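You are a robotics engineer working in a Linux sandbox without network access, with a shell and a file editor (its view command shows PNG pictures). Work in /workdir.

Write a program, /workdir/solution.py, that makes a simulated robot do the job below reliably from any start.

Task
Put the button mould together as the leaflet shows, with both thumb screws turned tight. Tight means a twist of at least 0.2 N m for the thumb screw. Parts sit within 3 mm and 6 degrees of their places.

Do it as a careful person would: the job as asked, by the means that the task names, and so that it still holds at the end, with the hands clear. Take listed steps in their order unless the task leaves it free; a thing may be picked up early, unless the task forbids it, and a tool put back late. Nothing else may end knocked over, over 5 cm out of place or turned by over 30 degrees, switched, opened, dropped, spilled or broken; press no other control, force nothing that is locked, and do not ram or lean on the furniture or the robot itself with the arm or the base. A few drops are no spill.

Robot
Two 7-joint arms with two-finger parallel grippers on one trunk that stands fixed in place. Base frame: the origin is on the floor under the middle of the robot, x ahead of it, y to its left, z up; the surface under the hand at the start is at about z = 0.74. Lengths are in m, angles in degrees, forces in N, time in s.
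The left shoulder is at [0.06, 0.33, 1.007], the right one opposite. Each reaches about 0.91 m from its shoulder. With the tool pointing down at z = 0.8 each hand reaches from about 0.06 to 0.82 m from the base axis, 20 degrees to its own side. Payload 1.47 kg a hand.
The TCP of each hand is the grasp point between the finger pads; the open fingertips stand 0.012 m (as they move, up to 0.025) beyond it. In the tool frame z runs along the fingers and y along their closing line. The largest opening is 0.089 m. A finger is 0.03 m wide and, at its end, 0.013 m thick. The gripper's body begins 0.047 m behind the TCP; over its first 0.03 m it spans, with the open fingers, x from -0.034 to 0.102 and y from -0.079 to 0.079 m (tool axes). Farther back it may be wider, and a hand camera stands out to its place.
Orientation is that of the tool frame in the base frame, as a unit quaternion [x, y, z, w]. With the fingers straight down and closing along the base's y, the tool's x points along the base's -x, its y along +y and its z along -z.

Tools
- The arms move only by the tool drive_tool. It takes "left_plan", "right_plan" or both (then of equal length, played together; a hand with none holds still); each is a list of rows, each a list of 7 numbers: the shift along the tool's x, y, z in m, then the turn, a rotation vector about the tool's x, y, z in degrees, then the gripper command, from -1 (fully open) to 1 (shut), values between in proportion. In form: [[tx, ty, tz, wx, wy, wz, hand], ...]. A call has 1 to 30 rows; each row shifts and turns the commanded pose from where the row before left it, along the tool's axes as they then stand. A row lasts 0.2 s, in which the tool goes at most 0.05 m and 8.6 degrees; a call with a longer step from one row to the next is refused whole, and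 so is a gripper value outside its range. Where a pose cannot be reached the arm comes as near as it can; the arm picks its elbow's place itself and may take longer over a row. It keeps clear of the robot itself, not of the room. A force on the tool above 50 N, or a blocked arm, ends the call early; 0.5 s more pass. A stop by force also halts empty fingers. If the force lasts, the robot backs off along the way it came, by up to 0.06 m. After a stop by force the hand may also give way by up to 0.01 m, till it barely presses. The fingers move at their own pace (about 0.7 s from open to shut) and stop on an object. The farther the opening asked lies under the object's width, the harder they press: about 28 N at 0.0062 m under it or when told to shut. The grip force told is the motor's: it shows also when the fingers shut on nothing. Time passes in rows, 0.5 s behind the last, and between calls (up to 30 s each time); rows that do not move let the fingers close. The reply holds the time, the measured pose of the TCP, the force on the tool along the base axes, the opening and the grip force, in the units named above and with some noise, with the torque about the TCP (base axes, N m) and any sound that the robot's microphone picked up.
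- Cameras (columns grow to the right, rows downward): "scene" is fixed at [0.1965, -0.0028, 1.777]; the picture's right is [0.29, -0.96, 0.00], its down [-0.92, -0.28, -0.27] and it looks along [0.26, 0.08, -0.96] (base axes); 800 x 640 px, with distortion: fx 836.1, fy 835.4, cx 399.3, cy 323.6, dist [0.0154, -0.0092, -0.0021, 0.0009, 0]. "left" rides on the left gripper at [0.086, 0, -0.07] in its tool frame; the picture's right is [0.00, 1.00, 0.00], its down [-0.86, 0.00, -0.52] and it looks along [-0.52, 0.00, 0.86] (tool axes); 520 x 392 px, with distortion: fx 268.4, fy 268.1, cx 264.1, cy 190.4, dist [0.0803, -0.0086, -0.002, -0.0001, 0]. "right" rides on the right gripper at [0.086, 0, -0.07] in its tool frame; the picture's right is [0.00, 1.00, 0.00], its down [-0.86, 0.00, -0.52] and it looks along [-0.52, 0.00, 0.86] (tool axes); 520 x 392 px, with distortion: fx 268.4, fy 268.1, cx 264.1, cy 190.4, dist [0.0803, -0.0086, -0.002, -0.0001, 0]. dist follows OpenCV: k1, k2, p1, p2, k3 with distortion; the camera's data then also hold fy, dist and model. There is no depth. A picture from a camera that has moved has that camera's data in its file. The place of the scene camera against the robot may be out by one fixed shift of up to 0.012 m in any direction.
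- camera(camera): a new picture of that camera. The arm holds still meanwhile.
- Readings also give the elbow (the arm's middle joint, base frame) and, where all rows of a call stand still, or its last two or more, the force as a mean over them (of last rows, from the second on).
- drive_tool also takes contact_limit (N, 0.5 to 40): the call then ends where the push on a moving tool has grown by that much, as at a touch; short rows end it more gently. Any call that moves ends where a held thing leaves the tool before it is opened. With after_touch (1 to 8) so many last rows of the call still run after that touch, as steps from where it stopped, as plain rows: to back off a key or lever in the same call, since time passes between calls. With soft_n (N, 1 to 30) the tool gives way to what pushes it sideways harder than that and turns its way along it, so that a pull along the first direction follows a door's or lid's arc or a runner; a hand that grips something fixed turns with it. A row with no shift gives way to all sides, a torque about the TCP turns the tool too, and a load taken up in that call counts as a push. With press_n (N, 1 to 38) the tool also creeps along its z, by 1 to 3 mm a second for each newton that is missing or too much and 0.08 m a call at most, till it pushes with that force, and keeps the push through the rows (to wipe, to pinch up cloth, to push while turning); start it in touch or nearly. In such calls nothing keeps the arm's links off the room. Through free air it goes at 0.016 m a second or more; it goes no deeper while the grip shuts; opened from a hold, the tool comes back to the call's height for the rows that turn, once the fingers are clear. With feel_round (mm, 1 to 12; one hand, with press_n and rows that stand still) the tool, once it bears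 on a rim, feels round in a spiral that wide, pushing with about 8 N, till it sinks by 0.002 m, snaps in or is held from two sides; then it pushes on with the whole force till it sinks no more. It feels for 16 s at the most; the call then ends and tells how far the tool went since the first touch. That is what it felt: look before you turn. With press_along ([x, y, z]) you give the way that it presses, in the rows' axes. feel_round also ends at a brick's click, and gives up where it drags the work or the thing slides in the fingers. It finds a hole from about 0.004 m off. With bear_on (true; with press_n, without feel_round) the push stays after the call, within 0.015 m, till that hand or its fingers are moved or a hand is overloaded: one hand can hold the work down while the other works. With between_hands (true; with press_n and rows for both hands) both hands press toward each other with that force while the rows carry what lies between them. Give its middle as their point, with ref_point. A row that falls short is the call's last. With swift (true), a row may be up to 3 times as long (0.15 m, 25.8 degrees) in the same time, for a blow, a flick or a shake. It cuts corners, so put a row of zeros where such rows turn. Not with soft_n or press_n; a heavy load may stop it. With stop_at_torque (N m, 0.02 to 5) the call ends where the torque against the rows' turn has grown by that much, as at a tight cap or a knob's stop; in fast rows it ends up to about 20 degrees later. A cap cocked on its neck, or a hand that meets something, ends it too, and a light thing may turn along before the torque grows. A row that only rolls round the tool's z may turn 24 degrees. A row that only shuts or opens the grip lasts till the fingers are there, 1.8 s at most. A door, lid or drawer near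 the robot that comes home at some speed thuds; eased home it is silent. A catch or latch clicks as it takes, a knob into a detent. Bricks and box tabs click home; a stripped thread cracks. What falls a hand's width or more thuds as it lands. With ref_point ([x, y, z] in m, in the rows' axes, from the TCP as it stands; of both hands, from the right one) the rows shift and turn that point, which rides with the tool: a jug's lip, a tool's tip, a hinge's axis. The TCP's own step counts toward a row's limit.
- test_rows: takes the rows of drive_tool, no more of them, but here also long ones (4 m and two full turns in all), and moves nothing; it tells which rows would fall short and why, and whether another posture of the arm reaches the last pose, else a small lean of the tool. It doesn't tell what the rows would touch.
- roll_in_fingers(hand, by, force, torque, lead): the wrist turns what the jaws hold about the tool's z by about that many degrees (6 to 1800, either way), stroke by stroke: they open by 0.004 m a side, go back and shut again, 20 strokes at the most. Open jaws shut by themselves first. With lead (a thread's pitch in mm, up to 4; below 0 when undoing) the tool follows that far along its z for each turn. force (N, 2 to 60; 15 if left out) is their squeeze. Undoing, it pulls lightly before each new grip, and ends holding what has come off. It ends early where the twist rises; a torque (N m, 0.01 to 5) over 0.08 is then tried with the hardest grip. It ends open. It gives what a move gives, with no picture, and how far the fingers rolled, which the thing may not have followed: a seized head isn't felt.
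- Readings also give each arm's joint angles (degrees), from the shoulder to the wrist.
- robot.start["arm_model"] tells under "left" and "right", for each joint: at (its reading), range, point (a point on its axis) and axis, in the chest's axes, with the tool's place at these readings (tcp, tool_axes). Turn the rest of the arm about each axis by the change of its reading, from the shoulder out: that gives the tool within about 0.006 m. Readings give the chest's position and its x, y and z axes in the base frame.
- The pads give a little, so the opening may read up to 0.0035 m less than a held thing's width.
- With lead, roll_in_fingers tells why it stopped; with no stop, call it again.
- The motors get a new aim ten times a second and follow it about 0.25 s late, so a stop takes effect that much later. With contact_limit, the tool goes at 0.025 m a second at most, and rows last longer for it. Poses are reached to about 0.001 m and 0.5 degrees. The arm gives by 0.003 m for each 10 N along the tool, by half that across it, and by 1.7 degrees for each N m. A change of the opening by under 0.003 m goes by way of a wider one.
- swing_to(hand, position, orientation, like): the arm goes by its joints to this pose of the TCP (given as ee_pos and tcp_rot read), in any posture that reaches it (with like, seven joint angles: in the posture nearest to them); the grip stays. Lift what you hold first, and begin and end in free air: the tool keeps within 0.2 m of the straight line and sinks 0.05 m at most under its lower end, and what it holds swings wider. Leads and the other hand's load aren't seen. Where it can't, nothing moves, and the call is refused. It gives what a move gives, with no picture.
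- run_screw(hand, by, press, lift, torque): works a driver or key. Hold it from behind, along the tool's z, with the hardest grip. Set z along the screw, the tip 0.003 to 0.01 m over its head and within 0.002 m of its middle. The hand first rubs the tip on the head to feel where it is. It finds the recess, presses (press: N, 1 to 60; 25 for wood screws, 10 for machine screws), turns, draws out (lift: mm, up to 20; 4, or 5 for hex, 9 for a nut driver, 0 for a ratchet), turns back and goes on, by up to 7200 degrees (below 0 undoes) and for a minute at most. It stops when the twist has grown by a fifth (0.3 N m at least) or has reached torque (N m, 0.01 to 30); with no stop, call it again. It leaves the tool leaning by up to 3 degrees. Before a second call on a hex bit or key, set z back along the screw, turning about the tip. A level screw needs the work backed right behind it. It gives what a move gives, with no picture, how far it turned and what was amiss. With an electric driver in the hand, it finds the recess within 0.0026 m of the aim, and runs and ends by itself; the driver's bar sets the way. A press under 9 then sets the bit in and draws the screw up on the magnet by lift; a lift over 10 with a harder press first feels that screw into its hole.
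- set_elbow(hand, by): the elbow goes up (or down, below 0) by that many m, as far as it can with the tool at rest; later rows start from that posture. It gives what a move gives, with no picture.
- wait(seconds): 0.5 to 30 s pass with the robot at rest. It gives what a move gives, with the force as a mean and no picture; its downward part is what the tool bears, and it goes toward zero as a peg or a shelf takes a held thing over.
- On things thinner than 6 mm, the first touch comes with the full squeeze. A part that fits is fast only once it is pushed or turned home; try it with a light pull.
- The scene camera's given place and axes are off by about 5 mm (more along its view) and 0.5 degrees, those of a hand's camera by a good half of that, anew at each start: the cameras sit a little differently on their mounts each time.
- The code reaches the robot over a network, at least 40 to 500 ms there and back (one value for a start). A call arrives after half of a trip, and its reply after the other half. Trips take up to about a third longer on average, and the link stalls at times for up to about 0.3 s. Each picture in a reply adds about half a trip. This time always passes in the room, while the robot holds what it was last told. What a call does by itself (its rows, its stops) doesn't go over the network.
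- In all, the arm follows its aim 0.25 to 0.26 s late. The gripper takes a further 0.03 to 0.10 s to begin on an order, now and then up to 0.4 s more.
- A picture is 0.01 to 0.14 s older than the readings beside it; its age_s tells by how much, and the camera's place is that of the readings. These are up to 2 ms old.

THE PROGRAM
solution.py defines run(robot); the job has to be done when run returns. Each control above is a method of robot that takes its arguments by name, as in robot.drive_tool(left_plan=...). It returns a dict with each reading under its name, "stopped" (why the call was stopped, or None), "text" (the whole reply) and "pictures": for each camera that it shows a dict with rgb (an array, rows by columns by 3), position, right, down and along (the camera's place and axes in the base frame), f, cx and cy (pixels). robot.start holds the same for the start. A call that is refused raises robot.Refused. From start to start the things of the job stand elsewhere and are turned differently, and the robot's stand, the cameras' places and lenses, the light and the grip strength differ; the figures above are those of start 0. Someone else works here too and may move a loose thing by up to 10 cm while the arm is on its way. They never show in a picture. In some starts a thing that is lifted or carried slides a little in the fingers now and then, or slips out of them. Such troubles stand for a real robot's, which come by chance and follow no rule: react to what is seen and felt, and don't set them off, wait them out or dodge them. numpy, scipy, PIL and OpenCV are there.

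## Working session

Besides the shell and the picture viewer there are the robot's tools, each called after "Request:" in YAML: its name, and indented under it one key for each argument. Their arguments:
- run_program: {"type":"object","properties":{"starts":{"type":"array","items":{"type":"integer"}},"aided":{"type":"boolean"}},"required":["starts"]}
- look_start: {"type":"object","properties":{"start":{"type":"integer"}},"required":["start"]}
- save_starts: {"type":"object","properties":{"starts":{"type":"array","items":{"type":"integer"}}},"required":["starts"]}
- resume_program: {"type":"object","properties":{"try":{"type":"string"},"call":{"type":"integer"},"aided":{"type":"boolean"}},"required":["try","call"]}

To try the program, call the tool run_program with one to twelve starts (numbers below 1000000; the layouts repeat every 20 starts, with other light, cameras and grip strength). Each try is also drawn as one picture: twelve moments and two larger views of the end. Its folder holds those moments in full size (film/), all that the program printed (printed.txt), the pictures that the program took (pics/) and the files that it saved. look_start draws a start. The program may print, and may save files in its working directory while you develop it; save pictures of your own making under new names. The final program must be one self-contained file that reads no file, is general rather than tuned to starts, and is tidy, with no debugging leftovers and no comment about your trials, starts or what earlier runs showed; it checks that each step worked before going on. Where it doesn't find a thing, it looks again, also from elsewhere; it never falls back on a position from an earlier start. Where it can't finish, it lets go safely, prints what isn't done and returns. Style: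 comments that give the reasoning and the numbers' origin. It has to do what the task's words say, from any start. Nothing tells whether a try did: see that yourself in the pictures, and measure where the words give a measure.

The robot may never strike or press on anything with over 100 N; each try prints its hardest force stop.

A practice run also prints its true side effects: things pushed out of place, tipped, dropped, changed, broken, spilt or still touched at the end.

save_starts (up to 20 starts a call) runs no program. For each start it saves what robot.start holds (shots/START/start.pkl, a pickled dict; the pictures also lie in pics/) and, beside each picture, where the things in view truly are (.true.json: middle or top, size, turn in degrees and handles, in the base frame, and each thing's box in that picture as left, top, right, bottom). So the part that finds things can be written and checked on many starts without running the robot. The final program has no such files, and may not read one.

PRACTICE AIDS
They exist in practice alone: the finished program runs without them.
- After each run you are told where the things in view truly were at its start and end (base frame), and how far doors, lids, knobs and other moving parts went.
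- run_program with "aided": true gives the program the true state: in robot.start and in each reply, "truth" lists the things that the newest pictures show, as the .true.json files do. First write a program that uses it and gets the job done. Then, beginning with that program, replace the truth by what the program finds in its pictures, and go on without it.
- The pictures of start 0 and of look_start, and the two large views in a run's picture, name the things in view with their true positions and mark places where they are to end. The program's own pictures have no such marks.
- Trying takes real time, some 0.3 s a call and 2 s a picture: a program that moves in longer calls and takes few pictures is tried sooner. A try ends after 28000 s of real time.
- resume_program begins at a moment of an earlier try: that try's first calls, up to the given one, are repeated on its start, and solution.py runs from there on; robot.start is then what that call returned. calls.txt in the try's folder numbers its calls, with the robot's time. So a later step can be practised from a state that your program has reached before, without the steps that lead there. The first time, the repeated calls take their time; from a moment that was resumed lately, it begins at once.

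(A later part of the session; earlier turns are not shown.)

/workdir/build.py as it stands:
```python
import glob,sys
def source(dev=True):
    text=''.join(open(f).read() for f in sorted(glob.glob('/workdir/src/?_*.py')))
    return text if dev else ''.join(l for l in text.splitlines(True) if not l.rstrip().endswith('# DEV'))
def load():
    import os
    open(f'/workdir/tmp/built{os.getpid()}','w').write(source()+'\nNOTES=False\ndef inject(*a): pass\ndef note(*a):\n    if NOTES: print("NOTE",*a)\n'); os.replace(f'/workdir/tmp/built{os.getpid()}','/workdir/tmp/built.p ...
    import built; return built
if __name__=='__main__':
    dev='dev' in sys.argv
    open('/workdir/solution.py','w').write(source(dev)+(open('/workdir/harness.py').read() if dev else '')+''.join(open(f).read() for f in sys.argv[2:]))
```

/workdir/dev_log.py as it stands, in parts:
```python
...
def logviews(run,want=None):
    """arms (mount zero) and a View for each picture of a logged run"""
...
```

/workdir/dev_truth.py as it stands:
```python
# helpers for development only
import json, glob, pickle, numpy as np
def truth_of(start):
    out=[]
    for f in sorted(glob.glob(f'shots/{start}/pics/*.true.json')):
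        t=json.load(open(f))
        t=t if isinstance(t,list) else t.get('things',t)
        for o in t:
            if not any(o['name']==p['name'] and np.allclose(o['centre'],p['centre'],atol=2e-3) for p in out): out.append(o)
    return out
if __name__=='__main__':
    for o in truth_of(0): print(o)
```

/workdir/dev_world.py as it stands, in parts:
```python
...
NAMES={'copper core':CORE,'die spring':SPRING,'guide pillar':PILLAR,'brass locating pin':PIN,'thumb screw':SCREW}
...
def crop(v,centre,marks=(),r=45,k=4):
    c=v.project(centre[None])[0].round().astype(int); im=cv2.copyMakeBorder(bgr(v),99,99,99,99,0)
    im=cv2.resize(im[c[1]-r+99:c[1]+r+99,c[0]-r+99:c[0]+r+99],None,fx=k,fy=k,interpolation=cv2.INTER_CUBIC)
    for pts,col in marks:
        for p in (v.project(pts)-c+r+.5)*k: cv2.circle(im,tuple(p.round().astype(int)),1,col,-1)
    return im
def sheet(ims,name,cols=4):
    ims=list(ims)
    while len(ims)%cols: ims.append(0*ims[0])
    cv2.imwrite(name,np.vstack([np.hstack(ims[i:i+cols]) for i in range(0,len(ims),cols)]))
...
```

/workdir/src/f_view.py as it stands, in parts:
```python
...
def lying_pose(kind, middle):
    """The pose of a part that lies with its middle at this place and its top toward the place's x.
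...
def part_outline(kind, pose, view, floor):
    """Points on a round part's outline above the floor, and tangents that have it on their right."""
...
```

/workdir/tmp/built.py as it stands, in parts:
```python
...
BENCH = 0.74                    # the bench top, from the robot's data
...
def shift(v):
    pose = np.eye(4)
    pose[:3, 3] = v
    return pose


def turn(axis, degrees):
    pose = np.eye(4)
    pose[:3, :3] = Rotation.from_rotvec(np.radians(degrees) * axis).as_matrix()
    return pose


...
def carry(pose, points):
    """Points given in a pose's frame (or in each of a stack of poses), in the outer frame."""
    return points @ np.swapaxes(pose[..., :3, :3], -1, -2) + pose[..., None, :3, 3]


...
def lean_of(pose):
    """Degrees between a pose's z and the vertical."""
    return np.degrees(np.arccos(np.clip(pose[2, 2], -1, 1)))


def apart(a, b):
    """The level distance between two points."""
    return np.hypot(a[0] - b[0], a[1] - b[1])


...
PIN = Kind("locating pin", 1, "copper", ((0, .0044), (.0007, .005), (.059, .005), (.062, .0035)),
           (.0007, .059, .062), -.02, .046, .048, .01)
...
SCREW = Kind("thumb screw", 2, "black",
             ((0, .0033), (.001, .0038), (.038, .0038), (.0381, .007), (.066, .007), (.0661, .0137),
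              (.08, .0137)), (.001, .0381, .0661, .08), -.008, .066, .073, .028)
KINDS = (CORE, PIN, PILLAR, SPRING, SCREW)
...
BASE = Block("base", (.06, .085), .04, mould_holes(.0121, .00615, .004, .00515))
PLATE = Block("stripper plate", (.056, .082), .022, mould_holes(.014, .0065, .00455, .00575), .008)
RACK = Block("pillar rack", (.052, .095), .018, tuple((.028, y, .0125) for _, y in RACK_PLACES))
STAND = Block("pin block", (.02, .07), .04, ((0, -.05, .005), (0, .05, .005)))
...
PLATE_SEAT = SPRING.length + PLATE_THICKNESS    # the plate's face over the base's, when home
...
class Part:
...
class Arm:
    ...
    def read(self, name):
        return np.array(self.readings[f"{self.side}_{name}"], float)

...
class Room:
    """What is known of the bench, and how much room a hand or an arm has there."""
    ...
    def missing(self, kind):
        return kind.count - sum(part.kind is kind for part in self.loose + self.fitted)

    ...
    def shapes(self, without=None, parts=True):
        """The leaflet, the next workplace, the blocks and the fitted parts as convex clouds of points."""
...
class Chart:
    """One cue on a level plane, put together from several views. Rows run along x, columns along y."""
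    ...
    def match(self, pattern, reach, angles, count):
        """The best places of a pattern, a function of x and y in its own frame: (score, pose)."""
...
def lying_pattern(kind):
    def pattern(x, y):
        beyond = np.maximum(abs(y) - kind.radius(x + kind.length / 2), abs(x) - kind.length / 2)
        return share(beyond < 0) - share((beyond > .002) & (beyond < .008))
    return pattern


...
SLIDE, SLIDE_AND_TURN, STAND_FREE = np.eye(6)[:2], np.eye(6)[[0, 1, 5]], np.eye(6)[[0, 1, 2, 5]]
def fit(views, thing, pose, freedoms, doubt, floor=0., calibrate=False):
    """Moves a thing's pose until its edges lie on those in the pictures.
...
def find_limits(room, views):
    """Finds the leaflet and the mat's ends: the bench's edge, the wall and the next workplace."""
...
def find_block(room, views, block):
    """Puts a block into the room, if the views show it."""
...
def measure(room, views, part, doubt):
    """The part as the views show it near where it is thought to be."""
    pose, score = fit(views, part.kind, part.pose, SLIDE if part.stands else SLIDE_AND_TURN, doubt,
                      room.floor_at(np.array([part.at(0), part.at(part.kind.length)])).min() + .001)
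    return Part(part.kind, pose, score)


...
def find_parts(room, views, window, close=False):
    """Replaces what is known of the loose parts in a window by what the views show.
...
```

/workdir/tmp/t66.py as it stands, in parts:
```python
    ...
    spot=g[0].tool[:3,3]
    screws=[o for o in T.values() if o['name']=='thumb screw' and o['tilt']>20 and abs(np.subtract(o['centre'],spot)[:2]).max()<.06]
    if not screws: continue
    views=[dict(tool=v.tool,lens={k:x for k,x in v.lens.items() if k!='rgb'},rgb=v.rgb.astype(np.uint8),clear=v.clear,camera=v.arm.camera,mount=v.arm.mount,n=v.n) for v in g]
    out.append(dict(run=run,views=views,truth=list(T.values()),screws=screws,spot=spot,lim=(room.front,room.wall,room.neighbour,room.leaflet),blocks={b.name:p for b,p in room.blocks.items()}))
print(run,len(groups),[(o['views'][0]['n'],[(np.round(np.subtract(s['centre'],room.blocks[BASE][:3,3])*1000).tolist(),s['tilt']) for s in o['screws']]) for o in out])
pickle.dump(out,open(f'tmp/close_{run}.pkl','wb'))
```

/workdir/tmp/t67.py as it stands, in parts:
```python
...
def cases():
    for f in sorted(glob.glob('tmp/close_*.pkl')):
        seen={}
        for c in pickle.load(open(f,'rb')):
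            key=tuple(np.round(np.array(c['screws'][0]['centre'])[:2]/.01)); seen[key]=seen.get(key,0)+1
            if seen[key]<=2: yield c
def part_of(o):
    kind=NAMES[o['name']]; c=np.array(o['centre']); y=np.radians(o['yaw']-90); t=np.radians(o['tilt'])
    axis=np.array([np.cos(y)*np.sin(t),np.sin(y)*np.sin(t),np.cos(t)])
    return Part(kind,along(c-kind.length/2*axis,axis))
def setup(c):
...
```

```bash
cd /workdir; cat > tmp/t71.py <<'E'
import sys; sys.path.insert(0,'/workdir')
from dev_world import *
import built as B, time
for run in sys.argv[1:]:
    T=open(f'runs/{run}/trace.txt').read()
    if 'NOTE stock' not in T: continue
    last=int(re.findall(r'#(\d+) camera',T.split('NOTE stock')[0])[-1])
    arms,V=logviews(run,lambda n,a:n<=last)
    for m in re.finditer(r'NOTE calibrated (\w+) \d+ \S+ \[(.*?)\]',T): arms[m[1]].mount=np.array(m[2].split(),float)/1000
    V=[v for v in V if v.n<=last]; room=Room(list(arms.values()))
    find_limits(room,V[:4]); find_block(room,V[:4],BASE); room.blocks[BASE],_=fit(V[4:10],BASE,room.blocks[BASE],SLIDE_AND_TURN,.008)
    views=[v for v in V[10:] if v.tool[2,3]>1.]
    for b in (PLATE,RACK,STAND): find_block(room,views,b)
    t=time.time(); find_parts(room,views,room.window); t=time.time()-t
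    hidden=[s for s in room.shapes() if not BENCH<s[:,2].max()<BENCH+.014]
    places=Chart(views,'black',.014,room.window,.002,hidden).match(lying_pattern(SCREW),.052,range(0,360,8),7)
    screws=[p for p in room.loose if p.kind is SCREW]
    print(run,len(views),[room.missing(k) for k in KINDS],[round(float(p.score),2) for p in screws],' '.join(f"{s:.2f}{'*' if any(apart(p.middle,q[:3,3])<.012 for p in screws) else ''}" for s,q in places),f'{t:.0f}s',flush=True)
    del V,views,room,arms
E
ulimit -v 1900000; export OMP_NUM_THREADS=1; R=$(ls runs/01[4568]_*/log.pkl runs/022_*/log.pkl | cut -d/ -f2); echo $R | wc -w; A=$(echo "$R" | awk 'NR%2'); C=$(echo "$R" | awk 'NR%2==0'); (timeout 560 python3 tmp/t71.py $A > tmp/o0.txt 2>&1 & timeout 560 python3 tmp/t71.py $C > tmp/o1.txt 2>&1; wait); cat tmp/o0.txt tmp/o1.txt | cut -c1-150
```

```text
10
022_start200 6 [0, 0, 0, 0, 0] [0.87, 0.82] 0.76* 0.74* 0.44 0.43 0.37 0.37 0.35 29s
022_start202 6 [0, 0, 0, 0, 0] [0.77, 0.74] 0.70* 0.64* 0.43 0.40 0.35 0.32 0.31 29s
022_start204 6 [0, 0, 0, 0, 0] [0.96, 0.82] 0.75* 0.74* 0.43 0.43 0.37 0.36 0.35 35s
022_start206 6 [0, 0, 0, 0, 0] [0.91, 0.9] 0.80* 0.79* 0.44 0.44 0.38 0.37 0.36 37s
022_start208 6 [0, 0, 0, 0, 0] [0.94, 0.81] 0.69* 0.65* 0.40 0.40 0.36 0.35 0.32 29s
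022_start201 6 [0, 0, 0, 0, 0] [0.75, 0.74] 0.75* 0.74* 0.44 0.42 0.38 0.37 0.35 28s
022_start203 6 [0, 0, 0, 0, 0] [0.85, 0.84] 0.71* 0.68* 0.42 0.41 0.38 0.35 0.32 30s
022_start205 6 [0, 0, 0, 0, 0] [0.86, 0.79] 0.77* 0.73* 0.43 0.41 0.37 0.37 0.35 32s
022_start207 6 [0, 0, 0, 0, 0] [0.91, 0.83] 0.75* 0.74* 0.44 0.43 0.39 0.37 0.37 35s
022_start209 6 [0, 0, 0, 0, 0] [0.84, 0.62] 0.76* 0.72* 0.42 0.40 0.36 0.35 0.35 30sls: cannot access 'runs/01[4568]_*/log.pkl': No such file or directory
```

```bash
cd /workdir; ulimit -v 1900000; export OMP_NUM_THREADS=1; R=$(ls runs/01[27]_*/log.pkl runs/02[145]_*/log.pkl | cut -d/ -f2); echo $R | wc -w; A=$(echo "$R" | awk 'NR%2'); C=$(echo "$R" | awk 'NR%2==0'); (timeout 570 python3 tmp/t71.py $A > tmp/o0.txt 2>&1 & timeout 570 python3 tmp/t71.py $C > tmp/o1.txt 2>&1; wait); cat tmp/o0.txt tmp/o1.txt | cut -c1-150
```

```text
29
017_start1 6 [0, 0, 0, 0, 0] [0.91, 0.72] 0.80* 0.75* 0.45 0.44 0.38 0.37 0.36 29s
017_start12 6 [0, 0, 0, 0, 0] [0.87, 0.81] 0.70* 0.64* 0.45 0.43 0.40 0.35 0.33 31s
017_start17 6 [0, 0, 0, 0, 0] [0.94, 0.83] 0.76* 0.67* 0.45 0.42 0.37 0.37 0.32 29s
017_start6 6 [0, 0, 0, 0, 0] [0.91, 0.85] 0.75* 0.74* 0.43 0.43 0.43 0.42 0.37 29s
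021_start106 6 [0, 0, 0, 0, 0] [0.92, 0.9] 0.77* 0.73* 0.43 0.42 0.38 0.37 0.35 29s
024_start201 6 [0, 0, 0, 0, 0] [0.86, 0.81] 0.77* 0.72* 0.44 0.42 0.37 0.34 0.34 29s
024_start211 6 [0, 0, 0, 0, 0] [0.86, 0.86] 0.78* 0.74* 0.44 0.43 0.39 0.38 0.36 36s
024_start213 6 [0, 0, 0, 0, 0] [0.95, 0.91] 0.76* 0.74* 0.43 0.40 0.36 0.36 0.35 28s
024_start215 6 [0, 0, 0, 0, 0] [0.92, 0.87] 0.75* 0.63* 0.41 0.41 0.40 0.37 0.36 27s
025_start200 6 [0, 0, 0, 0, 0] [0.87, 0.85] 0.75* 0.74* 0.44 0.43 0.37 0.37 0.34 23s
025_start215 6 [0, 0, 0, 0, 0] [0.89, 0.86] 0.74* 0.68* 0.42 0.42 0.40 0.39 0.36 22s
017_start11 6 [0, 0, 0, 0, 0] [0.84, 0.76] 0.77* 0.77* 0.45 0.43 0.37 0.36 0.34 33s
017_start14 6 [0, 0, 0, 0, 0] [0.9, 0.83] 0.69* 0.69* 0.45 0.42 0.40 0.38 0.36 26s
017_start19 6 [0, 0, 0, 0, 0] [0.88, 0.78] 0.74* 0.70* 0.42 0.41 0.38 0.37 0.33 27s
017_start9 6 [0, 0, 0, 0, 0] [0.92, 0.85] 0.72* 0.68* 0.42 0.39 0.36 0.35 0.35 29s
021_start117 6 [0, 0, 0, 0, 0] [0.91, 0.79] 0.76* 0.66* 0.45 0.42 0.38 0.37 0.36 26s
024_start210 6 [0, 0, 0, 0, 0] [0.89, 0.84] 0.75* 0.69* 0.44 0.42 0.37 0.36 0.31 27s
024_start212 6 [0, 0, 0, 0, 0] [0.87, 0.8] 0.64* 0.64* 0.48 0.40 0.39 0.38 0.38 25s
024_start214 6 [0, 0, 0, 0, 0] [0.87, 0.75] 0.70* 0.69* 0.45 0.43 0.41 0.40 0.37 33s
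024_start217 6 [0, 0, 0, 0, 0] [0.96, 0.87] 0.74* 0.66* 0.44 0.39 0.38 0.37 0.33 28s
025_start213 6 [0, 0, 0, 0, 0] [0.95, 0.83] 0.76* 0.73* 0.43 0.40 0.36 0.35 0.32 22s
```

```bash
cd /workdir; grep -m2 "NOTE thumb screw" runs/022_start209/trace.txt | cut -c1-400; grep -m3 "NOTE stock" runs/022_start209/trace.txt | cut -c1-300; grep -m5 "TROUBLE" runs/022_start209/trace.txt | cut -c1-200
```

```text
NOTE thumb screw (False,) [([544.0, -30.0], 0.63), ([546.0, -27.0], 0.32), ([554.0, 89.0], 0.84), ([553.0, 91.0], 0.43), ([330.0, -146.0], 0.28), ([328.0, -148.0], 0.2), ([568.0, 2.0], 0.29), ([566.0, 1.0], 0.28), ([562.0, 58.0], 0.29), ([562.0, 58.0], 0.33), ([543.0, 111.0], 0.31), ([539.0, 115.0], 0.31), ([525.0, -45.0], 0.31), ([524.0, -48.0], 0.32)]
NOTE thumb screw (False,) [([553.0, 89.0], 0.79), ([553.0, 91.0], 0.42), ([543.0, -30.0], 0.74), ([544.0, -28.0], 0.37), ([331.0, -147.0], 0.28), ([331.0, -143.0], 0.21), ([562.0, 57.0], 0.31), ([564.0, 59.0], 0.36), ([543.0, 112.0], 0.31), ([538.0, 115.0], 0.3), ([567.0, 2.0], 0.27), ([564.0, 1.0], 0.29), ([317.0, -173.0], 0.24), ([317.0, -169.0], 0.16)]
NOTE stock {'base': [340.0, 40.0], 'stripper plate': [372.0, -197.0], 'pillar rack': [342.0, 315.0], 'pin block': [469.0, -0.0]} [0, 0, 0, 0, 0]
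NOTE stock {'base': [340.0, 40.0], 'stripper plate': [373.0, -197.0], 'pillar rack': [341.0, 316.0], 'pin block': [468.0, 0.0]} [0, 0, 0, 0, 0]
NOTE stock {'base': [340.0, 40.0], 'stripper plate': [372.0, -197.0], 'pillar rack': [341.0, 315.0], 'pin block': [468.0, -0.0]} [0, 0, 0, 0, 0]
NOTE TROUBLE stopped in row 3 (right hand): the held thing left the tool; the commanded pose is now the measured one
NOTE TROUBLE test drop of the pin
NOTE TROUBLE stopped in row 4 (left hand): the held thing left the tool; the commanded pose is now the measured one
NOTE TROUBLE the fingers, 0 mm apart, do not hold the pillar
NOTE TROUBLE the pillar is not seen where it was
```

```bash
cd /workdir; python3 build.py dev tmp/probe_push.py; python3 -c "import ast;ast.parse(open('solution.py').read())"
```

```text
(no output)
```

Request:
run_program:
  starts: [200,213,215]
  aided: true

```text
start 200: the program ran to its end; ended at 823 s after 279 calls; force stops 0; side effects: none; picture: runs/026_start200/film.png
truly, at the start (base frame, m): guide pillar middle [0.437, 0.333, 0.778], turned 88.0 degrees; copper core middle [0.345, 0.411, 0.773], turned 32.0 degrees; die spring middle [0.568, 0.367, 0.751], turned -17.0 degrees; guide pillar middle [0.436, 0.286, 0.778], turned 88.0 degrees; copper core middle [0.476, 0.418, 0.773], turned 136.0 degrees; die spring middle [0.341, 0.058, 0.751], turned -76.0 degrees; guide pillar middle [0.434, 0.239, 0.778], turned 88.0 degrees; copper core middle [0.565, 0.304, 0.773], turned 81.0 degrees; die spring middle [0.573, 0.195, 0.751], turned -153.0 degrees; guide pillar middle [0.433, 0.192, 0.778], turned 88.0 degrees; copper core middle [0.54, 0.133, 0.773], turned 44.0 degrees; die spring middle [0.328, 0.281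, 0.751], turned 146.0 degrees; brass locating pin middle [0.569, 0.005, 0.771], turned 85.0 degrees; stripper plate middle [0.431, -0.311, 0.777], turned -118.0 degrees; thumb screw middle [0.353, 0.189, 0.75], turned -53.0 degrees; thumb screw middle [0.605, -0.181, 0.75], turned 10.0 degrees
truly, at the end (base frame, m): guide pillar middle [0.437, 0.333, 0.778], turned 88.0 degrees; copper core middle [0.345, 0.411, 0.773], turned 32.0 degrees; die spring middle [0.568, 0.367, 0.751], turned -17.0 degrees; guide pillar middle [0.436, 0.286, 0.778], turned 88.0 degrees; copper core middle [0.476, 0.418, 0.773], turned 136.0 degrees; die spring middle [0.342, 0.062, 0.751], turned -66.0 degrees; guide pillar middle [0.434, 0.239, 0.778], turned 88.0 degrees; copper core middle [0.565, 0.304, 0.773], turned 81.0 degrees; die spring middle [0.511, -0.04, 0.751], turned 172.0 degrees; guide pillar middle [0.433, 0.192, 0.778], turned 88.0 degrees; copper core middle [0.54, 0.133, 0.773], turned 44.0 degrees; die spring middle [0.328, 0.281, 0.751], turned 146.0 degrees; brass locating pin middle [0.35, 0.019, 0.745], turned 18.0 degrees; stripper plate middle [0.431, -0.311, 0.777], turned -118.0 degrees; thumb screw middle [0.351, 0.174, 0.75], turned -57.0 degrees; thumb screw middle [0.523, -0.008, 0.75], turned 170.0 degrees
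trouble stopped in row 5 (left hand): the held thing left the tool; the commanded pose is now the measured one
locating pin at [-90.  29. -35.] (90, 18.0) seen off by [ 0. -0.  0.]
  no push
thumb screw at [-89. 184. -30.] (81, -57.0) seen off by [ 1. -0. -0.]
  no push
spring at [ 71. -30. -29.] (180, 172.0) seen off by [-0. -0.  2.]
  no push
The mould is assembled and both screws are tight.
calls 279 sim 822.8 real 1387 cpu 725

start 213: the program ran to its end; ended at 968 s after 383 calls; force stops 0; side effects: none; picture: runs/026_start213/film.png
truly, at the start (base frame, m): guide pillar middle [0.402, 0.274, 0.778], turned 92.0 degrees; copper core middle [0.557, 0.261, 0.773], turned -98.0 degrees; die spring middle [0.33, 0.228, 0.751], turned -104.0 degrees; guide pillar middle [0.403, 0.227, 0.778], turned 92.0 degrees; copper core middle [0.637, 0.241, 0.773], turned 168.0 degrees; die spring middle [0.538, 0.167, 0.751], turned -108.0 degrees; guide pillar middle [0.404, 0.18, 0.778], turned 92.0 degrees; copper core middle [0.615, 0.345, 0.773], turned 114.0 degrees; die spring middle [0.682, 0.326, 0.751], turned 56.0 degrees; guide pillar middle [0.405, 0.133, 0.778], turned 92.0 degrees; copper core middle [0.56, 0.374, 0.773], turned -21.0 degrees; die spring middle [0.41, 0.385, 0.751], turned -156.0 degrees; brass locating pin middle [0.578, 0.021, 0.771], turned 100.0 degrees; stripper plate middle [0.544, -0.28, 0.777], turned -100.0 degrees; thumb screw middle [0.32, 0.122, 0.749], turned 156.0 degrees; thumb screw middle [0.335, -0.074, 0.75], turned -2.0 degrees
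truly, at the end (base frame, m): guide pillar middle [0.402, 0.274, 0.778], turned 92.0 degrees; copper core middle [0.557, 0.261, 0.773], turned -98.0 degrees; die spring middle [0.33, 0.228, 0.751], turned -104.0 degrees; guide pillar middle [0.403, 0.227, 0.778], turned 92.0 degrees; copper core middle [0.637, 0.241, 0.773], turned 168.0 degrees; die spring middle [0.538, 0.167, 0.751], turned -108.0 degrees; guide pillar middle [0.404, 0.18, 0.778], turned 92.0 degrees; copper core middle [0.615, 0.345, 0.773], turned 114.0 degrees; die spring middle [0.515, 0.021, 0.751], turned 45.0 degrees; guide pillar middle [0.405, 0.133, 0.778], turned 92.0 degrees; copper core middle [0.56, 0.374, 0.773], turned -21.0 degrees; die spring middle [0.41, 0.385, 0.751], turned -156.0 degrees; brass locating pin middle [0.373, 0.026, 0.745], turned -1.0 degrees; stripper plate middle [0.544, -0.28, 0.777], turned -100.0 degrees; thumb screw middle [0.317, -0.008, 0.749], turned 151.0 degrees; thumb screw middle [0.332, -0.074, 0.75], turned -2.0 degrees
thumb screw at [  -1. -117.  -30.] (81, 87.0) seen off by [-1. -1. -0.]
  stroke [107. -19.   0.] went [ 82. -11.  -1.] (81, 92.0)
locating pin at [-71.  36. -35.] (90, 179.0) seen off by None
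  no push
thumb screw at [-129.  -22.  -30.] (81, 138.0) seen off by [-0. -1. -0.]
  stroke [15. 25.  0.] went [ 6. 24. -1.] (81, 151.0)
spring at [ 75.  31. -29.] (0, 45.0) seen off by [-0. -0.  0.]
  no push
The mould is assembled and both screws are tight.
calls 383 sim 967.6 real 1415 cpu 674

start 215: the program ran to its end; ended at 1113 s after 392 calls; force stops 0; side effects: none; picture: runs/026_start215/film.png
truly, at the start (base frame, m): guide pillar middle [0.508, 0.359, 0.778], turned 104.0 degrees; copper core middle [0.648, 0.131, 0.773], turned -1.0 degrees; die spring middle [0.803, 0.341, 0.751], turned 45.0 degrees; guide pillar middle [0.519, 0.313, 0.778], turned 104.0 degrees; copper core middle [0.676, 0.379, 0.773], turned -42.0 degrees; die spring middle [0.441, 0.276, 0.751], turned -141.0 degrees; guide pillar middle [0.53, 0.268, 0.778], turned 104.0 degrees; copper core middle [0.734, 0.144, 0.773], turned -59.0 degrees; die spring middle [0.498, 0.145, 0.751], turned -111.0 degrees; guide pillar middle [0.541, 0.222, 0.778], turned 104.0 degrees; copper core middle [0.751, 0.074, 0.773], turned 125.0 degrees; die spring middle [0.707, -0.104, 0.751], turned 40.0 degrees; brass locating pin middle [0.678, 0.005, 0.771], turned 96.0 degrees; stripper plate middle [0.528, -0.285, 0.777], turned -109.0 degrees; thumb screw middle [0.681, -0.218, 0.75], turned -175.0 degrees; thumb screw middle [0.556, -0.15, 0.75], turned -105.0 degrees
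truly, at the end (base frame, m): guide pillar middle [0.508, 0.359, 0.778], turned 104.0 degrees; die spring middle [0.615, 0.02, 0.751], turned -160.0 degrees; die spring middle [0.498, 0.145, 0.751], turned -111.0 degrees; die spring middle [0.707, -0.104, 0.751], turned 40.0 degrees; brass locating pin middle [0.438, 0.054, 0.745], turned -160.0 degrees; stripper plate middle [0.528, -0.285, 0.777], turned -109.0 degrees; thumb screw middle [0.58, 0.111, 0.749], turned 85.0 degrees; thumb screw middle [0.556, -0.15, 0.75], turned -105.0 degrees; plate rest middle [0.528, -0.285, 0.747], turned -109.0 degrees; parts block middle [0.551, 0.298, 0.749], turned -76.0 degrees
thumb screw at [ -3. 119. -30.] (81, 93.0) seen off by [ 0. -1. -0.]
  stroke [43.  8.  0.] went [43.  2. -1.] (81, 85.0)
locating pin at [-90.  32. -35.] (90, -161.0) seen off by [1. 0. 0.]
  stroke [-12.  32.   0.] went [-12.  32.   0.] (90, -160.0)
trouble the fingers met something on their way round the thumb screw
spring at [ 75.  30. -29.] (0, -160.0) seen off by [-1.  0.  0.]
  no push
The mould is assembled and both screws are tight.
calls 392 sim 1112.8 real 1576 cpu 778
```

```bash
cd /workdir; cp tmp/solution_v1.py solution.py; grep -n -E "NOTE (stray locating|  ->|locating pin|stock)" runs/026_start213/trace.txt | cut -c1-260 | sed -n 1,40p; grep -n -B3 -A3 "met something" runs/026_start215/trace.txt | cut -c1-250 | head
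```

```text
46:NOTE locating pin () [([579.0, 20.0], 0.83)]
50:NOTE stock {'base': [440.0, -10.0], 'stripper plate': [543.0, -281.0], 'pillar rack': [432.0, 204.0], 'pin block': [578.0, 20.0]} [0, 0, 0, 0, 0]
92:NOTE locating pin () [([579.0, 21.0], 0.87)]
103:NOTE stock {'base': [440.0, -10.0], 'stripper plate': [543.0, -281.0], 'pillar rack': [432.0, 204.0], 'pin block': [579.0, 20.0]} [0, 0, 0, 0, 0]
134:NOTE locating pin () [([579.0, 21.0], 0.85)]
145:NOTE stock {'base': [440.0, -10.0], 'stripper plate': [543.0, -281.0], 'pillar rack': [432.0, 205.0], 'pin block': [579.0, 21.0]} [0, 0, 0, 0, 0]
189:NOTE locating pin () [([580.0, 23.0], 0.31)]
190:NOTE locating pin (True,) [([370.0, 10.0], 0.42), ([370.0, 57.0], 0.44), ([617.0, 353.0], 0.45), ([560.0, 382.0], 0.48), ([644.0, 236.0], 0.41), ([561.0, 269.0], 0.42)]
191:NOTE locating pin (False,) [([368.0, 25.0], 0.45), ([368.0, 25.0], 0.44), ([369.0, 44.0], 0.38), ([369.0, 48.0], 0.35), ([370.0, 2.0], 0.29), ([368.0, 6.0], 0.27), ([630.0, 350.0], 0.29), ([629.0, 350.0], 0.21), ([606.0, 365.0], 0.21), ([606.0, 365.0], 0.2
201:NOTE locating pin () []
202:NOTE stray locating pin upright_poses 0.6 [368.0, 19.0, 771.0] 0
203:NOTE   -> (0.33, 0)
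204:NOTE stray locating pin tilted_poses 0.78 [369.0, 25.0, 746.0] 86
205:NOTE   -> (0.52, 90)
206:NOTE stray locating pin tilted_poses 0.73 [369.0, 29.0, 753.0] 67
207:NOTE   -> (0.55, 114)
208:NOTE stray locating pin tilted_poses 0.69 [368.0, 24.0, 755.0] 69
209:NOTE   -> (0.41, 112)
210:NOTE stray locating pin tilted_poses 0.66 [369.0, 16.0, 755.0] 67
211:NOTE   -> (0.35, 116)
212:NOTE stray locating pin tilted_poses 0.66 [368.0, 8.0, 770.0] 19
213:NOTE   -> (0.31, 17)
214:NOTE stock {'base': [440.0, -10.0], 'stripper plate': [543.0, -281.0], 'pillar rack': [432.0, 205.0], 'pin block': [579.0, 21.0]} [0, 1, 0, 0, 0]
243:NOTE locating pin () [([580.0, 23.0], 0.37)]
244:NOTE locating pin (True,) [([316.0, -507.0], 0.04), ([561.0, 381.0], 0.49), ([617.0, 353.0], 0.36), ([562.0, 269.0], 0.32), ([645.0, 246.0], 0.41), ([631.0, 236.0], 0.37)]
245:NOTE locating pin (False,) [([369.0, 26.0], 0.48), ([368.0, 26.0], 0.57), ([369.0, 48.0], 0.4), ([370.0, 44.0], 0.4), ([367.0, 2.0], 0.31), ([367.0, 5.0], 0.29), ([369.0, 69.0], 0.34), ([370.0, 69.0], 0.4)]
256:NOTE locating pin () []
257:NOTE stray locating pin upright_poses 0.62 [368.0, 16.0, 771.0] 0
258:NOTE   -> (0.33, 0)
259:NOTE stray locating pin tilted_poses 0.78 [369.0, 26.0, 746.0] 89
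260:NOTE   -> (0.54, 90)
261:NOTE stray locating pin tilted_poses 0.73 [369.0, 29.0, 754.0] 69
262:NOTE   -> (0.54, 113)
263:NOTE stray locating pin tilted_poses 0.69 [369.0, 24.0, 755.0] 69
264:NOTE   -> (0.39, 69)
265:NOTE stray locating pin tilted_poses 0.68 [369.0, 17.0, 755.0] 69
266:NOTE   -> (0.36, 115)
267:NOTE stray locating pin tilted_poses 0.66 [369.0, 8.0, 769.0] 19
268:NOTE   -> (0.25, 21)
269:NOTE stock {'base': [440.0, -10.0], 'stripper plate': [544.0, -281.0], 'pillar rack': [432.0, 205.0], 'pin block': [578.0, 21.0]} [0, 1, 0, 0, 0]
```

```bash
cd /workdir; sed -e "s/o\['name'\]=='thumb screw' and/o['name']=='brass locating pin' and/" -e "s/close_{run}/pinclose_{run}/" tmp/t66.py > tmp/t66p.py; ulimit -v 3000000; export OMP_NUM_THREADS=1; for r in runs/022_* runs/024_* runs/025_* runs/026_*; do timeout 200 python3 tmp/t66p.py $(basename $r) 2>&1 | tail -1 | cut -c1-160 | grep -v '\[\]$'; done
cat > tmp/t72.py <<'E'
import sys; sys.path.insert(0,'/workdir'); sys.path.insert(0,'/workdir/tmp')
from t67 import *
c=pickle.load(open('tmp/pinclose_026_start213.pkl','rb'))[0]
room,views=setup(c); o=c['screws'][0]
best=max((measure(room,views,Part(PIN,lying_pose(PIN,shift(o['centre'])@turn(Z,yaw))),.002) for yaw in (90,-90)),key=lambda p:p.score)
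print(o['centre'],best.middle*1000,best.score,[round(measure(room,[v],best,.001).score,2) for v in views])
ims=[crop(v,best.middle,[(carry(best.pose,part_outline(PIN,best.pose,v,BENCH)[0])[::2],(0,255,255))],r=60,k=3) for v in views]+[crop(v,best.middle,r=60,k=3) for v in views]
sheet(ims,'tmp/m.png',3)
E
timeout 200 python3 tmp/t72.py
```

```text
022_start201 10 [(209, [([177.0, -14.0, -35.0], 90)]), (240, [([177.0, -14.0, -35.0], 90)]), (262, [([177.0, -14.0, -35.0], 90)]), (284, [([177.0, -14.0, -35.0]
024_start201 20 [(249, [([192.0, -66.0, -35.0], 90)]), (464, [([-38.0, 7.0, 5.0], 90)]), (470, [([-38.0, 7.0, 5.0], 90)])]
024_start217 10 [(251, [([117.0, 22.0, -35.0], 90)]), (258, [([117.0, 22.0, -35.0], 90)]), (282, [([117.0, 22.0, -35.0], 90)]), (306, [([117.0, 22.0, -35.0], 90
025_start200 11 [(148, [([-70.0, 34.0, -35.0], 90)]), (190, [([-73.0, 34.0, -35.0], 90)]), (223, [([-73.0, 34.0, -35.0], 90)]), (295, [([-73.0, 34.0, -35.0], 90
025_start213 8 [(182, [([-71.0, 36.0, -35.0], 90)]), (215, [([-71.0, 36.0, -35.0], 90)]), (222, [([-71.0, 36.0, -35.0], 90)])]
025_start215 16 [(234, [([-77.0, 37.0, -35.0], 90)]), (265, [([-77.0, 37.0, -35.0], 90)]), (272, [([-77.0, 37.0, -35.0], 90)]), (305, [([-75.0, 147.0, -35.0], 9
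026_start200 8 [(105, [([-90.0, 29.0, -35.0], 90)]), (156, [([-90.0, 29.0, -35.0], 90)]), (271, [([-90.0, 29.0, -35.0], 90)])]
026_start213 10 [(150, [([-71.0, 36.0, -35.0], 90)]), (183, [([-71.0, 36.0, -35.0], 90)]), (227, [([-67.0, 36.0, -35.0], 90)]), (260, [([-67.0, 36.0, -35.0], 90
026_start215 15 [(170, [([-90.0, 32.0, -35.0], 90)]), (177, [([-90.0, 32.0, -35.0], 90)]), (211, [([-102.0, 64.0, -35.0], 90)]), (261, [([-102.0, 64.0, -35.0], 
[0.369, 0.026, 0.745] [368.62  25.71 745.  ] 0.5067567567567568 [np.float64(0.77), np.float64(0.32), np.float64(0.5)]
```

View /workdir/tmp/m.png

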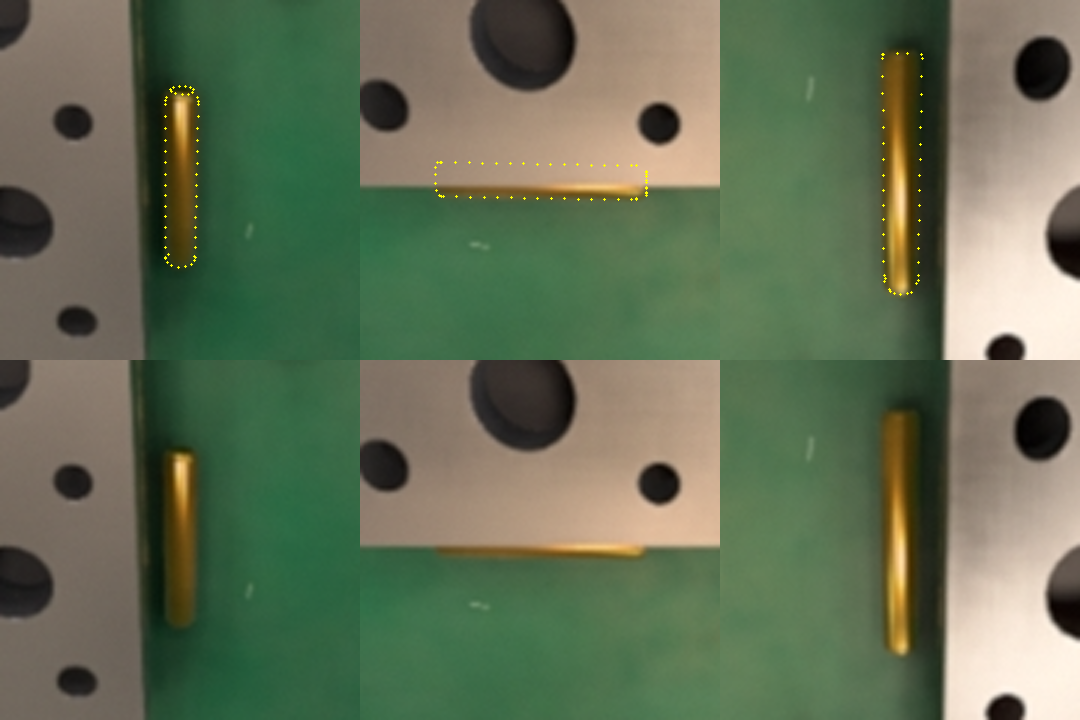

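```bash
cd /workdir; grep -l "drops.pkl" tmp/*.py dev*.py; cat dev_drops.py; ls -t tmp/t[45]*.py | head -30 | tr '\n' ' '; grep -l "dev_drops" tmp/*.py
```

```text
tmp/dropdata.py
tmp/t46.py
tmp/t47.py
dev_drops.py
from dev_world import *
KN={k.name:k for k in KINDS}; BN={b.name:b for b in (BASE,PLATE,RACK,STAND)}
def cases(prefix='016',kinds=None,only=None):
    for run in sorted(r for r in os.listdir('runs') if r.startswith(prefix) and os.path.exists(f'runs/{r}/drops.pkl')):
        if only and run.split('start')[1] not in only: continue
        arms,V=calibrated(run)
        for i,d in enumerate(pickle.load(open(f'runs/{run}/drops.pkl','rb'))):
            kind=KN[d['kind']]
            if kinds and kind not in kinds: continue
            room=Room(list(arms.values())); room.front,room.wall,room.neighbour,room.leaflet=d['lim']; room.rest=d['rest']
            room.blocks={BN[n]:p for n,p in d['blocks'].items()}; room.loose=[Part(KN[n],p) for n,p in d['loose']]; room.fitted=[Part(KN[n],p) for n,p in d['fitted']]
            yield types.SimpleNamespace(name=f"{run.split('start')[1]}.{i}",kind=kind,room=room,views=[v for v in V if d['first']<=v.n<=d['last']],centre=np.array(d['truth']['centre']),tilt=d['truth']['tilt'],yaw=d['truth']['yaw'],origin=d['origin'])
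tmp/t56.py tmp/t59.py tmp/t58.py tmp/t57.py tmp/t55.py tmp/t54.py tmp/t53.py tmp/t52.py tmp/t51.py tmp/t50.py tmp/t49.py tmp/t48.py tmp/t46.py tmp/t47.py tmp/t45.py tmp/t44.py tmp/t43.py tmp/t42.py tmp/t41.py tmp/t40.py tmp/t5.py tmp/t4.py tmp/stray.py
tmp/t40.py
tmp/t44.py
tmp/t45.py
```

```bash
cd /workdir; cat tmp/t45.py; echo ----; cat tmp/t44.py; ls runs/017_*/drops.pkl runs/016_*/log.pkl 2>/dev/null | wc -l
```

```text
import sys; sys.path.insert(0,'/workdir')
from dev_drops import *
import built, time
N=[]; built.note=lambda *a: N.append(a)
out=[]
for c in cases(only=sys.argv[2:]):
    if len(c.views)<4: continue
    T=[o for v in c.views for o in v.truth or [] if NAMES.get(o['name']) is c.kind]
    tilts=[o['tilt'] for o in T]; T=np.array([o['centre'] for o in T])
    V=c.views[1:]; spot=c.centre[:2]+(.01,-.01); N.clear(); t=time.time()
    c.room.loose=[p for p in c.room.loose if p.stands or p.kind is SCREW]
    before=list(c.room.loose); n0=c.room.missing(c.kind)
    find_parts(c.room,V,(spot-.06,spot+.06),True)
    line=f'{c.name} {c.kind.name[-3:]} {c.tilt} {time.time()-t:.0f}s miss {[c.room.missing(k) for k in KINDS]}:'
    got=False
    for p in c.room.loose:
        if p in before or p.kind is not c.kind: continue
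        d=np.linalg.norm(T-p.middle,axis=1); k=d.argmin(); me=np.linalg.norm(T[k]-c.centre)<.003
        line+=f" [{p.score:.2f} d{d[k]*1000:.0f}{'*' if me else ''} {lean_of(p.pose):.0f}/{tilts[k]}]"
        if me and d[k]<.008: got=True; out.append((c.name,p.pose))
    print(line,'' if got else 'MISSED', [[s for _,s in n[2]] for n in N if n[0]==c.kind.name and n[1]==() and n[2]],flush=True)
    if not got: print('    ',[n for n in N if n[0] in('stray','  ->','grooves')])
pickle.dump(out,open(sys.argv[1],'wb'))
----
import sys; sys.path.insert(0,'/workdir')
from dev_drops import *
import built, time
N=[]; built.note=lambda *a: N.append(a)
def prepared(c):
    T=[o for v in c.views for o in v.truth or [] if NAMES.get(o['name']) is c.kind]
    return np.array([o['centre'] for o in T]),[o['tilt'] for o in T]
out=[]
for c in cases(only=sys.argv[2:]):
    if (apart(c.centre,c.origin[:3,3])<.005 and c.tilt<5) or len(c.views)<4: continue
    c.room.loose=[p for p in c.room.loose if (p.stands and np.linalg.norm(p.middle-c.centre)>.01) or p.kind is not c.kind]
    T,tilts=prepared(c); V=c.views[1:]; line=f'{c.name} {c.kind.name[-3:]} {c.tilt}:'
    for it in range(5):
        N.clear(); p=find_stray(c.room,V,c.kind,c.centre[:2]+(.02,-.02))
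        w,s,m,l=max(N[-1][2],key=lambda r:r[0]+r[1]); d=np.linalg.norm(T-np.array(m)/1000,axis=1); k=d.argmin()
        g=[n[1] for n in N if n[0]=='grooves']; g=g[N[-1][2].index((w,s,m,l))] if g else ''
        line+=f" [{'' if p else 'no '}{w}+{s} d{d[k]*1000:.0f}{'*' if np.linalg.norm(T[k]-c.centre)<.003 else ''} {l}/{tilts[k]} {g}]"
        if not p: break
        c.room.loose.append(p)
        if np.linalg.norm(p.middle-c.centre)<.01: out.append((c.name,[p.pose],[p.score]))
    print(line,flush=True)
pickle.dump(out,open(sys.argv[1],'wb'))
0
```

```bash
cd /workdir; rm tmp/pinclose_* tmp/close_*; python3 - <<'E'
s=open('tmp/t66.py').read()
s=s.replace("""screws=[o for o in T.values() if o['name']=='thumb screw' and o['tilt']>20 and abs(np.subtract(o['centre'],spot)[:2]).max()<.06]
    if not screws: continue""","""screws=[o for o in T.values() if o['name'] in NAMES and 20<o['tilt']<160 and abs(np.subtract(o['centre'],spot)[:2]).max()<.06]
    if not screws: continue
    key=(screws[0]['name'],*np.round(np.array(screws[0]['centre'])[:2]/.01)); SEEN[key]=SEEN.get(key,0)+1
    if SEEN[key]>1: continue""").replace("out=[]","out=[]; SEEN={}").replace("print(run,len(groups),","(run,len(groups),")+"print(run,len(out))\n"
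open('tmp/t66.py','w').write(s)
s=open('tmp/t67.py').read()
s=s[:s.index("    room.fitted=")]+'''    room.fitted=[part_of(o) for o in c['truth'] if o['name'] in NAMES and not any(o is p for p in c['screws']) and not 20<o['tilt']<160]
    for o in c['truth']:
        if 'stripper' in o['name'] and apart(o['centre'],room.blocks[BASE][:3,3])<.01: room.blocks[PLATE]=room.blocks[BASE]@shift(PLATE_SEAT*Z)
    return room,views
def evaluate(k,n):
    for i,c in enumerate(cases()):
        if i%n!=k: continue
        room,views=setup(c); spot=c['spot'][:2]; B.KINDS=tuple({NAMES[o['name']] for o in c['screws']})
        find_parts(room,views,(spot-.06,spot+.06),close=True)
        res=[]
        for o in c['screws']:
            t=part_of(o); p=min(room.loose,key=lambda p:np.linalg.norm(p.middle-t.middle),default=None)
            res.append(t.kind.name[-4:])
            if p is None or apart(p.middle,t.middle)>.015: res.append('MISSED'); continue
            res.append(f"{np.linalg.norm(p.middle-t.middle)*1000:.1f}mm {lean_of(p.pose):.0f}/{o['tilt']} s{p.score:.2f}")
        false=[(np.round(p.middle*1000),round(p.score,2)) for p in room.loose if all(apart(p.middle,o['centre'])>.015 for o in c['truth'] if NAMES.get(o['name']) is p.kind)]
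        print(c['run'],views[0].n,*res,'FALSE %s'%false if false else '',flush=True)
if __name__=='__main__': evaluate(*map(int,sys.argv[1:]))
'''
open('tmp/t67.py','w').write(s)
E
ulimit -v 3000000; export OMP_NUM_THREADS=1; for r in runs/021_* runs/022_* runs/024_* runs/025_* runs/026_*; do timeout 200 python3 tmp/t66.py $(basename $r) 2>&1 | tail -1 | cut -c1-160; done | tr '\n' ' '; (timeout 450 python3 tmp/t67.py 0 2 > tmp/o0.txt & timeout 450 python3 tmp/t67.py 1 2 > tmp/o1.txt; wait); sort tmp/o0.txt tmp/o1.txt > tmp/before.txt; echo; cat tmp/before.txt
```

```text
021_start106 1 021_start117 0 022_start200 2 022_start201 2 022_start202 1 022_start203 1 022_start204 0 022_start205 2 022_start206 1 022_start207 2 022_start208 1 022_start209 1 024_start201 4 024_start210 3 024_start211 1 024_start212 3 024_start213 1 024_start214 1 024_start215 2 024_start217 2 025_start200 2 025_start213 2 025_start215 3 026_start200 3 026_start213 3 026_start215 5 
021_start106 312 crew 0.8mm 81/81 s1.66 
022_start200 391 crew 0.9mm 81/81 s0.80 
022_start200 501 crew 1.1mm 81/81 s0.78 
022_start201 109 core 1.0mm 90/90 s0.71 
022_start201 209  pin 0.3mm 90/90 s1.75 
022_start202 123 core 0.7mm 90/90 s0.67 
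022_start203 237 llar 0.9mm 116/115 s1.24 
022_start205 306 llar 0.5mm 90/90 s1.21 
022_start205 74 core 0.5mm 37/37 s1.63 
022_start206 501 ring 1.2mm 63/110 s0.90 
022_start207 315 ring 0.4mm 90/90 s0.81 
022_start207 523 crew 0.8mm 81/81 s0.78 
022_start208 365 ring 0.9mm 90/90 s0.68 
022_start209 71 crew 1.2mm 81/81 s0.82 
024_start201 134 core 0.1mm 92/91 s1.80 
024_start201 249  pin MISSED 
024_start201 464  pin 0.1mm 90/90 s1.41 
024_start201 773 crew 0.4mm 81/81 s0.74 
024_start210 175 core 0.8mm 90/90 s1.67 
024_start210 227 core 0.6mm 90/90 s0.76 
024_start210 264 core 0.7mm 90/90 s0.80 
024_start211 306 llar 0.8mm 90/90 s1.18 
024_start212 139 core 0.6mm 90/90 s0.80 
024_start212 271 llar 1.0mm 115/115 s1.32 
024_start212 375 llar 0.8mm 114/114 s1.28 
024_start213 582 crew 0.9mm 81/81 s0.84 
024_start214 288 core 0.5mm 33/33 s1.72 
024_start215 282 llar 0.5mm 90/90 s1.32 
024_start215 523 crew 0.6mm 81/81 s0.90 
024_start217 152 core 3.2mm 90/90 s0.62 
024_start217 251  pin MISSED 
025_start200 148  pin 14.1mm 131/90 s1.28 
025_start200 75 crew 0.4mm 81/81 s0.89 
025_start213 182  pin MISSED 
025_start213 75 crew 0.7mm 81/81 s0.80 
025_start215 234  pin 4.9mm 97/90 s1.59 
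025_start215 305  pin 0.3mm 90/90 s1.70 
025_start215 99 crew MISSED crew 0.7mm 81/81 s0.79 
026_start200 105  pin 0.5mm 90/90 s1.64 
026_start200 148 crew MISSED 
026_start200 65 crew 0.7mm 81/81 s0.81 
026_start213 108 crew 0.9mm 81/81 s0.85 
026_start213 150  pin MISSED 
026_start213 75 crew 1.1mm 81/81 s0.85 
026_start215 130 crew 0.9mm 81/81 s0.78 
026_start215 170  pin 0.7mm 90/90 s1.65 
026_start215 211  pin 10.6mm 120/90 s1.47 
026_start215 254 crew 0.4mm 81/81 s0.86 
026_start215 97 crew 0.9mm 81/81 s0.79 
```

```bash
cd /workdir; cat > tmp/t73.py <<'E'
import sys; sys.path.insert(0,'/workdir'); sys.path.insert(0,'/workdir/tmp')
from t67 import *
want=[('024_start201',249),('024_start217',251),('025_start200',148),('025_start215',234),('026_start215',211),('026_start200',148)]
ims=[]; B.NOTES=True
for c in cases():
    if (c['run'],c['views'][0]['n']) not in want: continue
    room,views=setup(c); o=c['screws'][0]; kind=NAMES[o['name']]; spot=c['spot'][:2]; B.KINDS=(kind,)
    best=max((measure(room,views,Part(kind,lying_pose(kind,shift(o['centre'])@turn(Z,yaw))),.002) for yaw in range(0,360,10)),key=lambda p:p.score)
    print(c['run'],o['centre'],best.middle*1000,round(best.score,2),[round(float(measure(room,[v],best,.001).score),2) for v in views])
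    find_parts(room,views,(spot-.06,spot+.06),close=True)
    ims+=[crop(v,best.middle,[(carry(best.pose,part_outline(kind,best.pose,v,BENCH)[0])[::4],(0,255,255))],r=50,k=2) for v in views]+[ims[0]*0 for _ in range(3-len(views))]
sheet(ims,'tmp/m.png',6)
E
ulimit -v 3000000; export OMP_NUM_THREADS=1; timeout 400 python3 tmp/t73.py | cut -c1-200 | sed 's/NOTE stray locating pin//' | paste -sd' ' | sed 's/ 02\([456]\)_start/\n02\1_start/g; s/NOTE//g'
```

```text
024_start201 [0.732, -0.076, 0.745] [732.02 -76.77 745.  ] 0.59 [0.71, 0.55, 0.72]  locating pin () [([678.0, -76.0], 0.11)]  tilted_poses 0.89 [732.0, -76.0, 743.0] 90    -> (0.57, 90)  tilted_poses 0.69 [745.0, -75.0, 743.0] 89    -> (0.41, 90)  tilted_poses 0.57 [735.0, -76.0, 745.0] 69    -> (0.58, 90)
024_start217 [0.457, 0.012, 0.745] [457.11  11.83 745.  ] 0.59 [0.72, 0.37, 0.77]  locating pin () [([487.0, -46.0], 0.13)]  tilted_poses 0.69 [456.0, 13.0, 747.0] 85    -> (0.59, 90)  tilted_poses 0.61 [458.0, 13.0, 752.0] 74    -> (0.59, 90)  tilted_poses 0.6 [458.0, 11.0, 755.0] 62    -> (0.45, 110)  tilted_poses 0.56 [454.0, 26.0, 747.0] 86    -> (0.4, 90)
025_start200 [0.37, 0.024, 0.745] [369.7   24.26 745.  ] 0.63 [0.84, 0.37, 0.83]  locating pin () []  upright_poses 0.62 [369.0, 15.0, 771.0] 0    -> (0.41, 0)  tilted_poses 0.66 [370.0, 24.0, 748.0] 83    -> (0.61, 90)  tilted_poses 0.65 [370.0, 7.0, 769.0] 20    -> (0.35, 18)  tilted_poses 0.65 [369.0, 28.0, 755.0] 65    -> (0.6, 115)  tilted_poses 0.64 [369.0, 29.0, 765.0] 42    -> (0.64, 131)  tilted_poses 0.64 [369.0, 23.0, 770.0] 14    -> (0.47, 13)
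025_start215 [0.463, 0.027, 0.745] [462.9  27.5 745. ] 0.61 [0.83, 0.5, 0.48]  locating pin () []  upright_poses 0.56 [464.0, 20.0, 771.0] 0    -> (0.29, 0)  tilted_poses 0.93 [463.0, 28.0, 748.0] 80    -> (0.66, 97)  tilted_poses 0.85 [463.0, 26.0, 748.0] 81    -> (0.59, 90)  tilted_poses 0.77 [464.0, 18.0, 754.0] 68    -> (0.44, 109)  tilted_poses 0.75 [462.0, 40.0, 747.0] 85    -> (0.37, 90)  tilted_poses 0.72 [464.0, 14.0, 747.0] 88    -> (0.4, 99)
026_start200 [0.522, -0.008, 0.75] [522.06  -8.18 749.68] 0.81 [0.91, 0.66, 0.9]  thumb screw (False,) [([532.0, -8.0], 0.4), ([534.0, -4.0], 0.19), ([531.0, 26.0], 0.32), ([534.0, 24.0], 0.21), ([530.0, -33.0], 0.31), ([533.0, -31.0], 0.24)]
026_start215 [0.438, 0.054, 0.745] [439.78  53.91 745.  ] 0.57 [0.71, 0.63, 0.58]  locating pin () []  tilted_poses 0.94 [438.0, 55.0, 744.0] 89    -> (0.59, 90)  tilted_poses 0.79 [438.0, 54.0, 746.0] 70    -> (0.68, 120)  tilted_poses 0.75 [442.0, 43.0, 743.0] 90    -> (0.48, 70)  tilted_poses 0.74 [433.0, 66.0, 744.0] 88    -> (0.31, 90)  tilted_poses 0.68 [439.0, 54.0, 745.0] 68    -> (0.6, 112)
```

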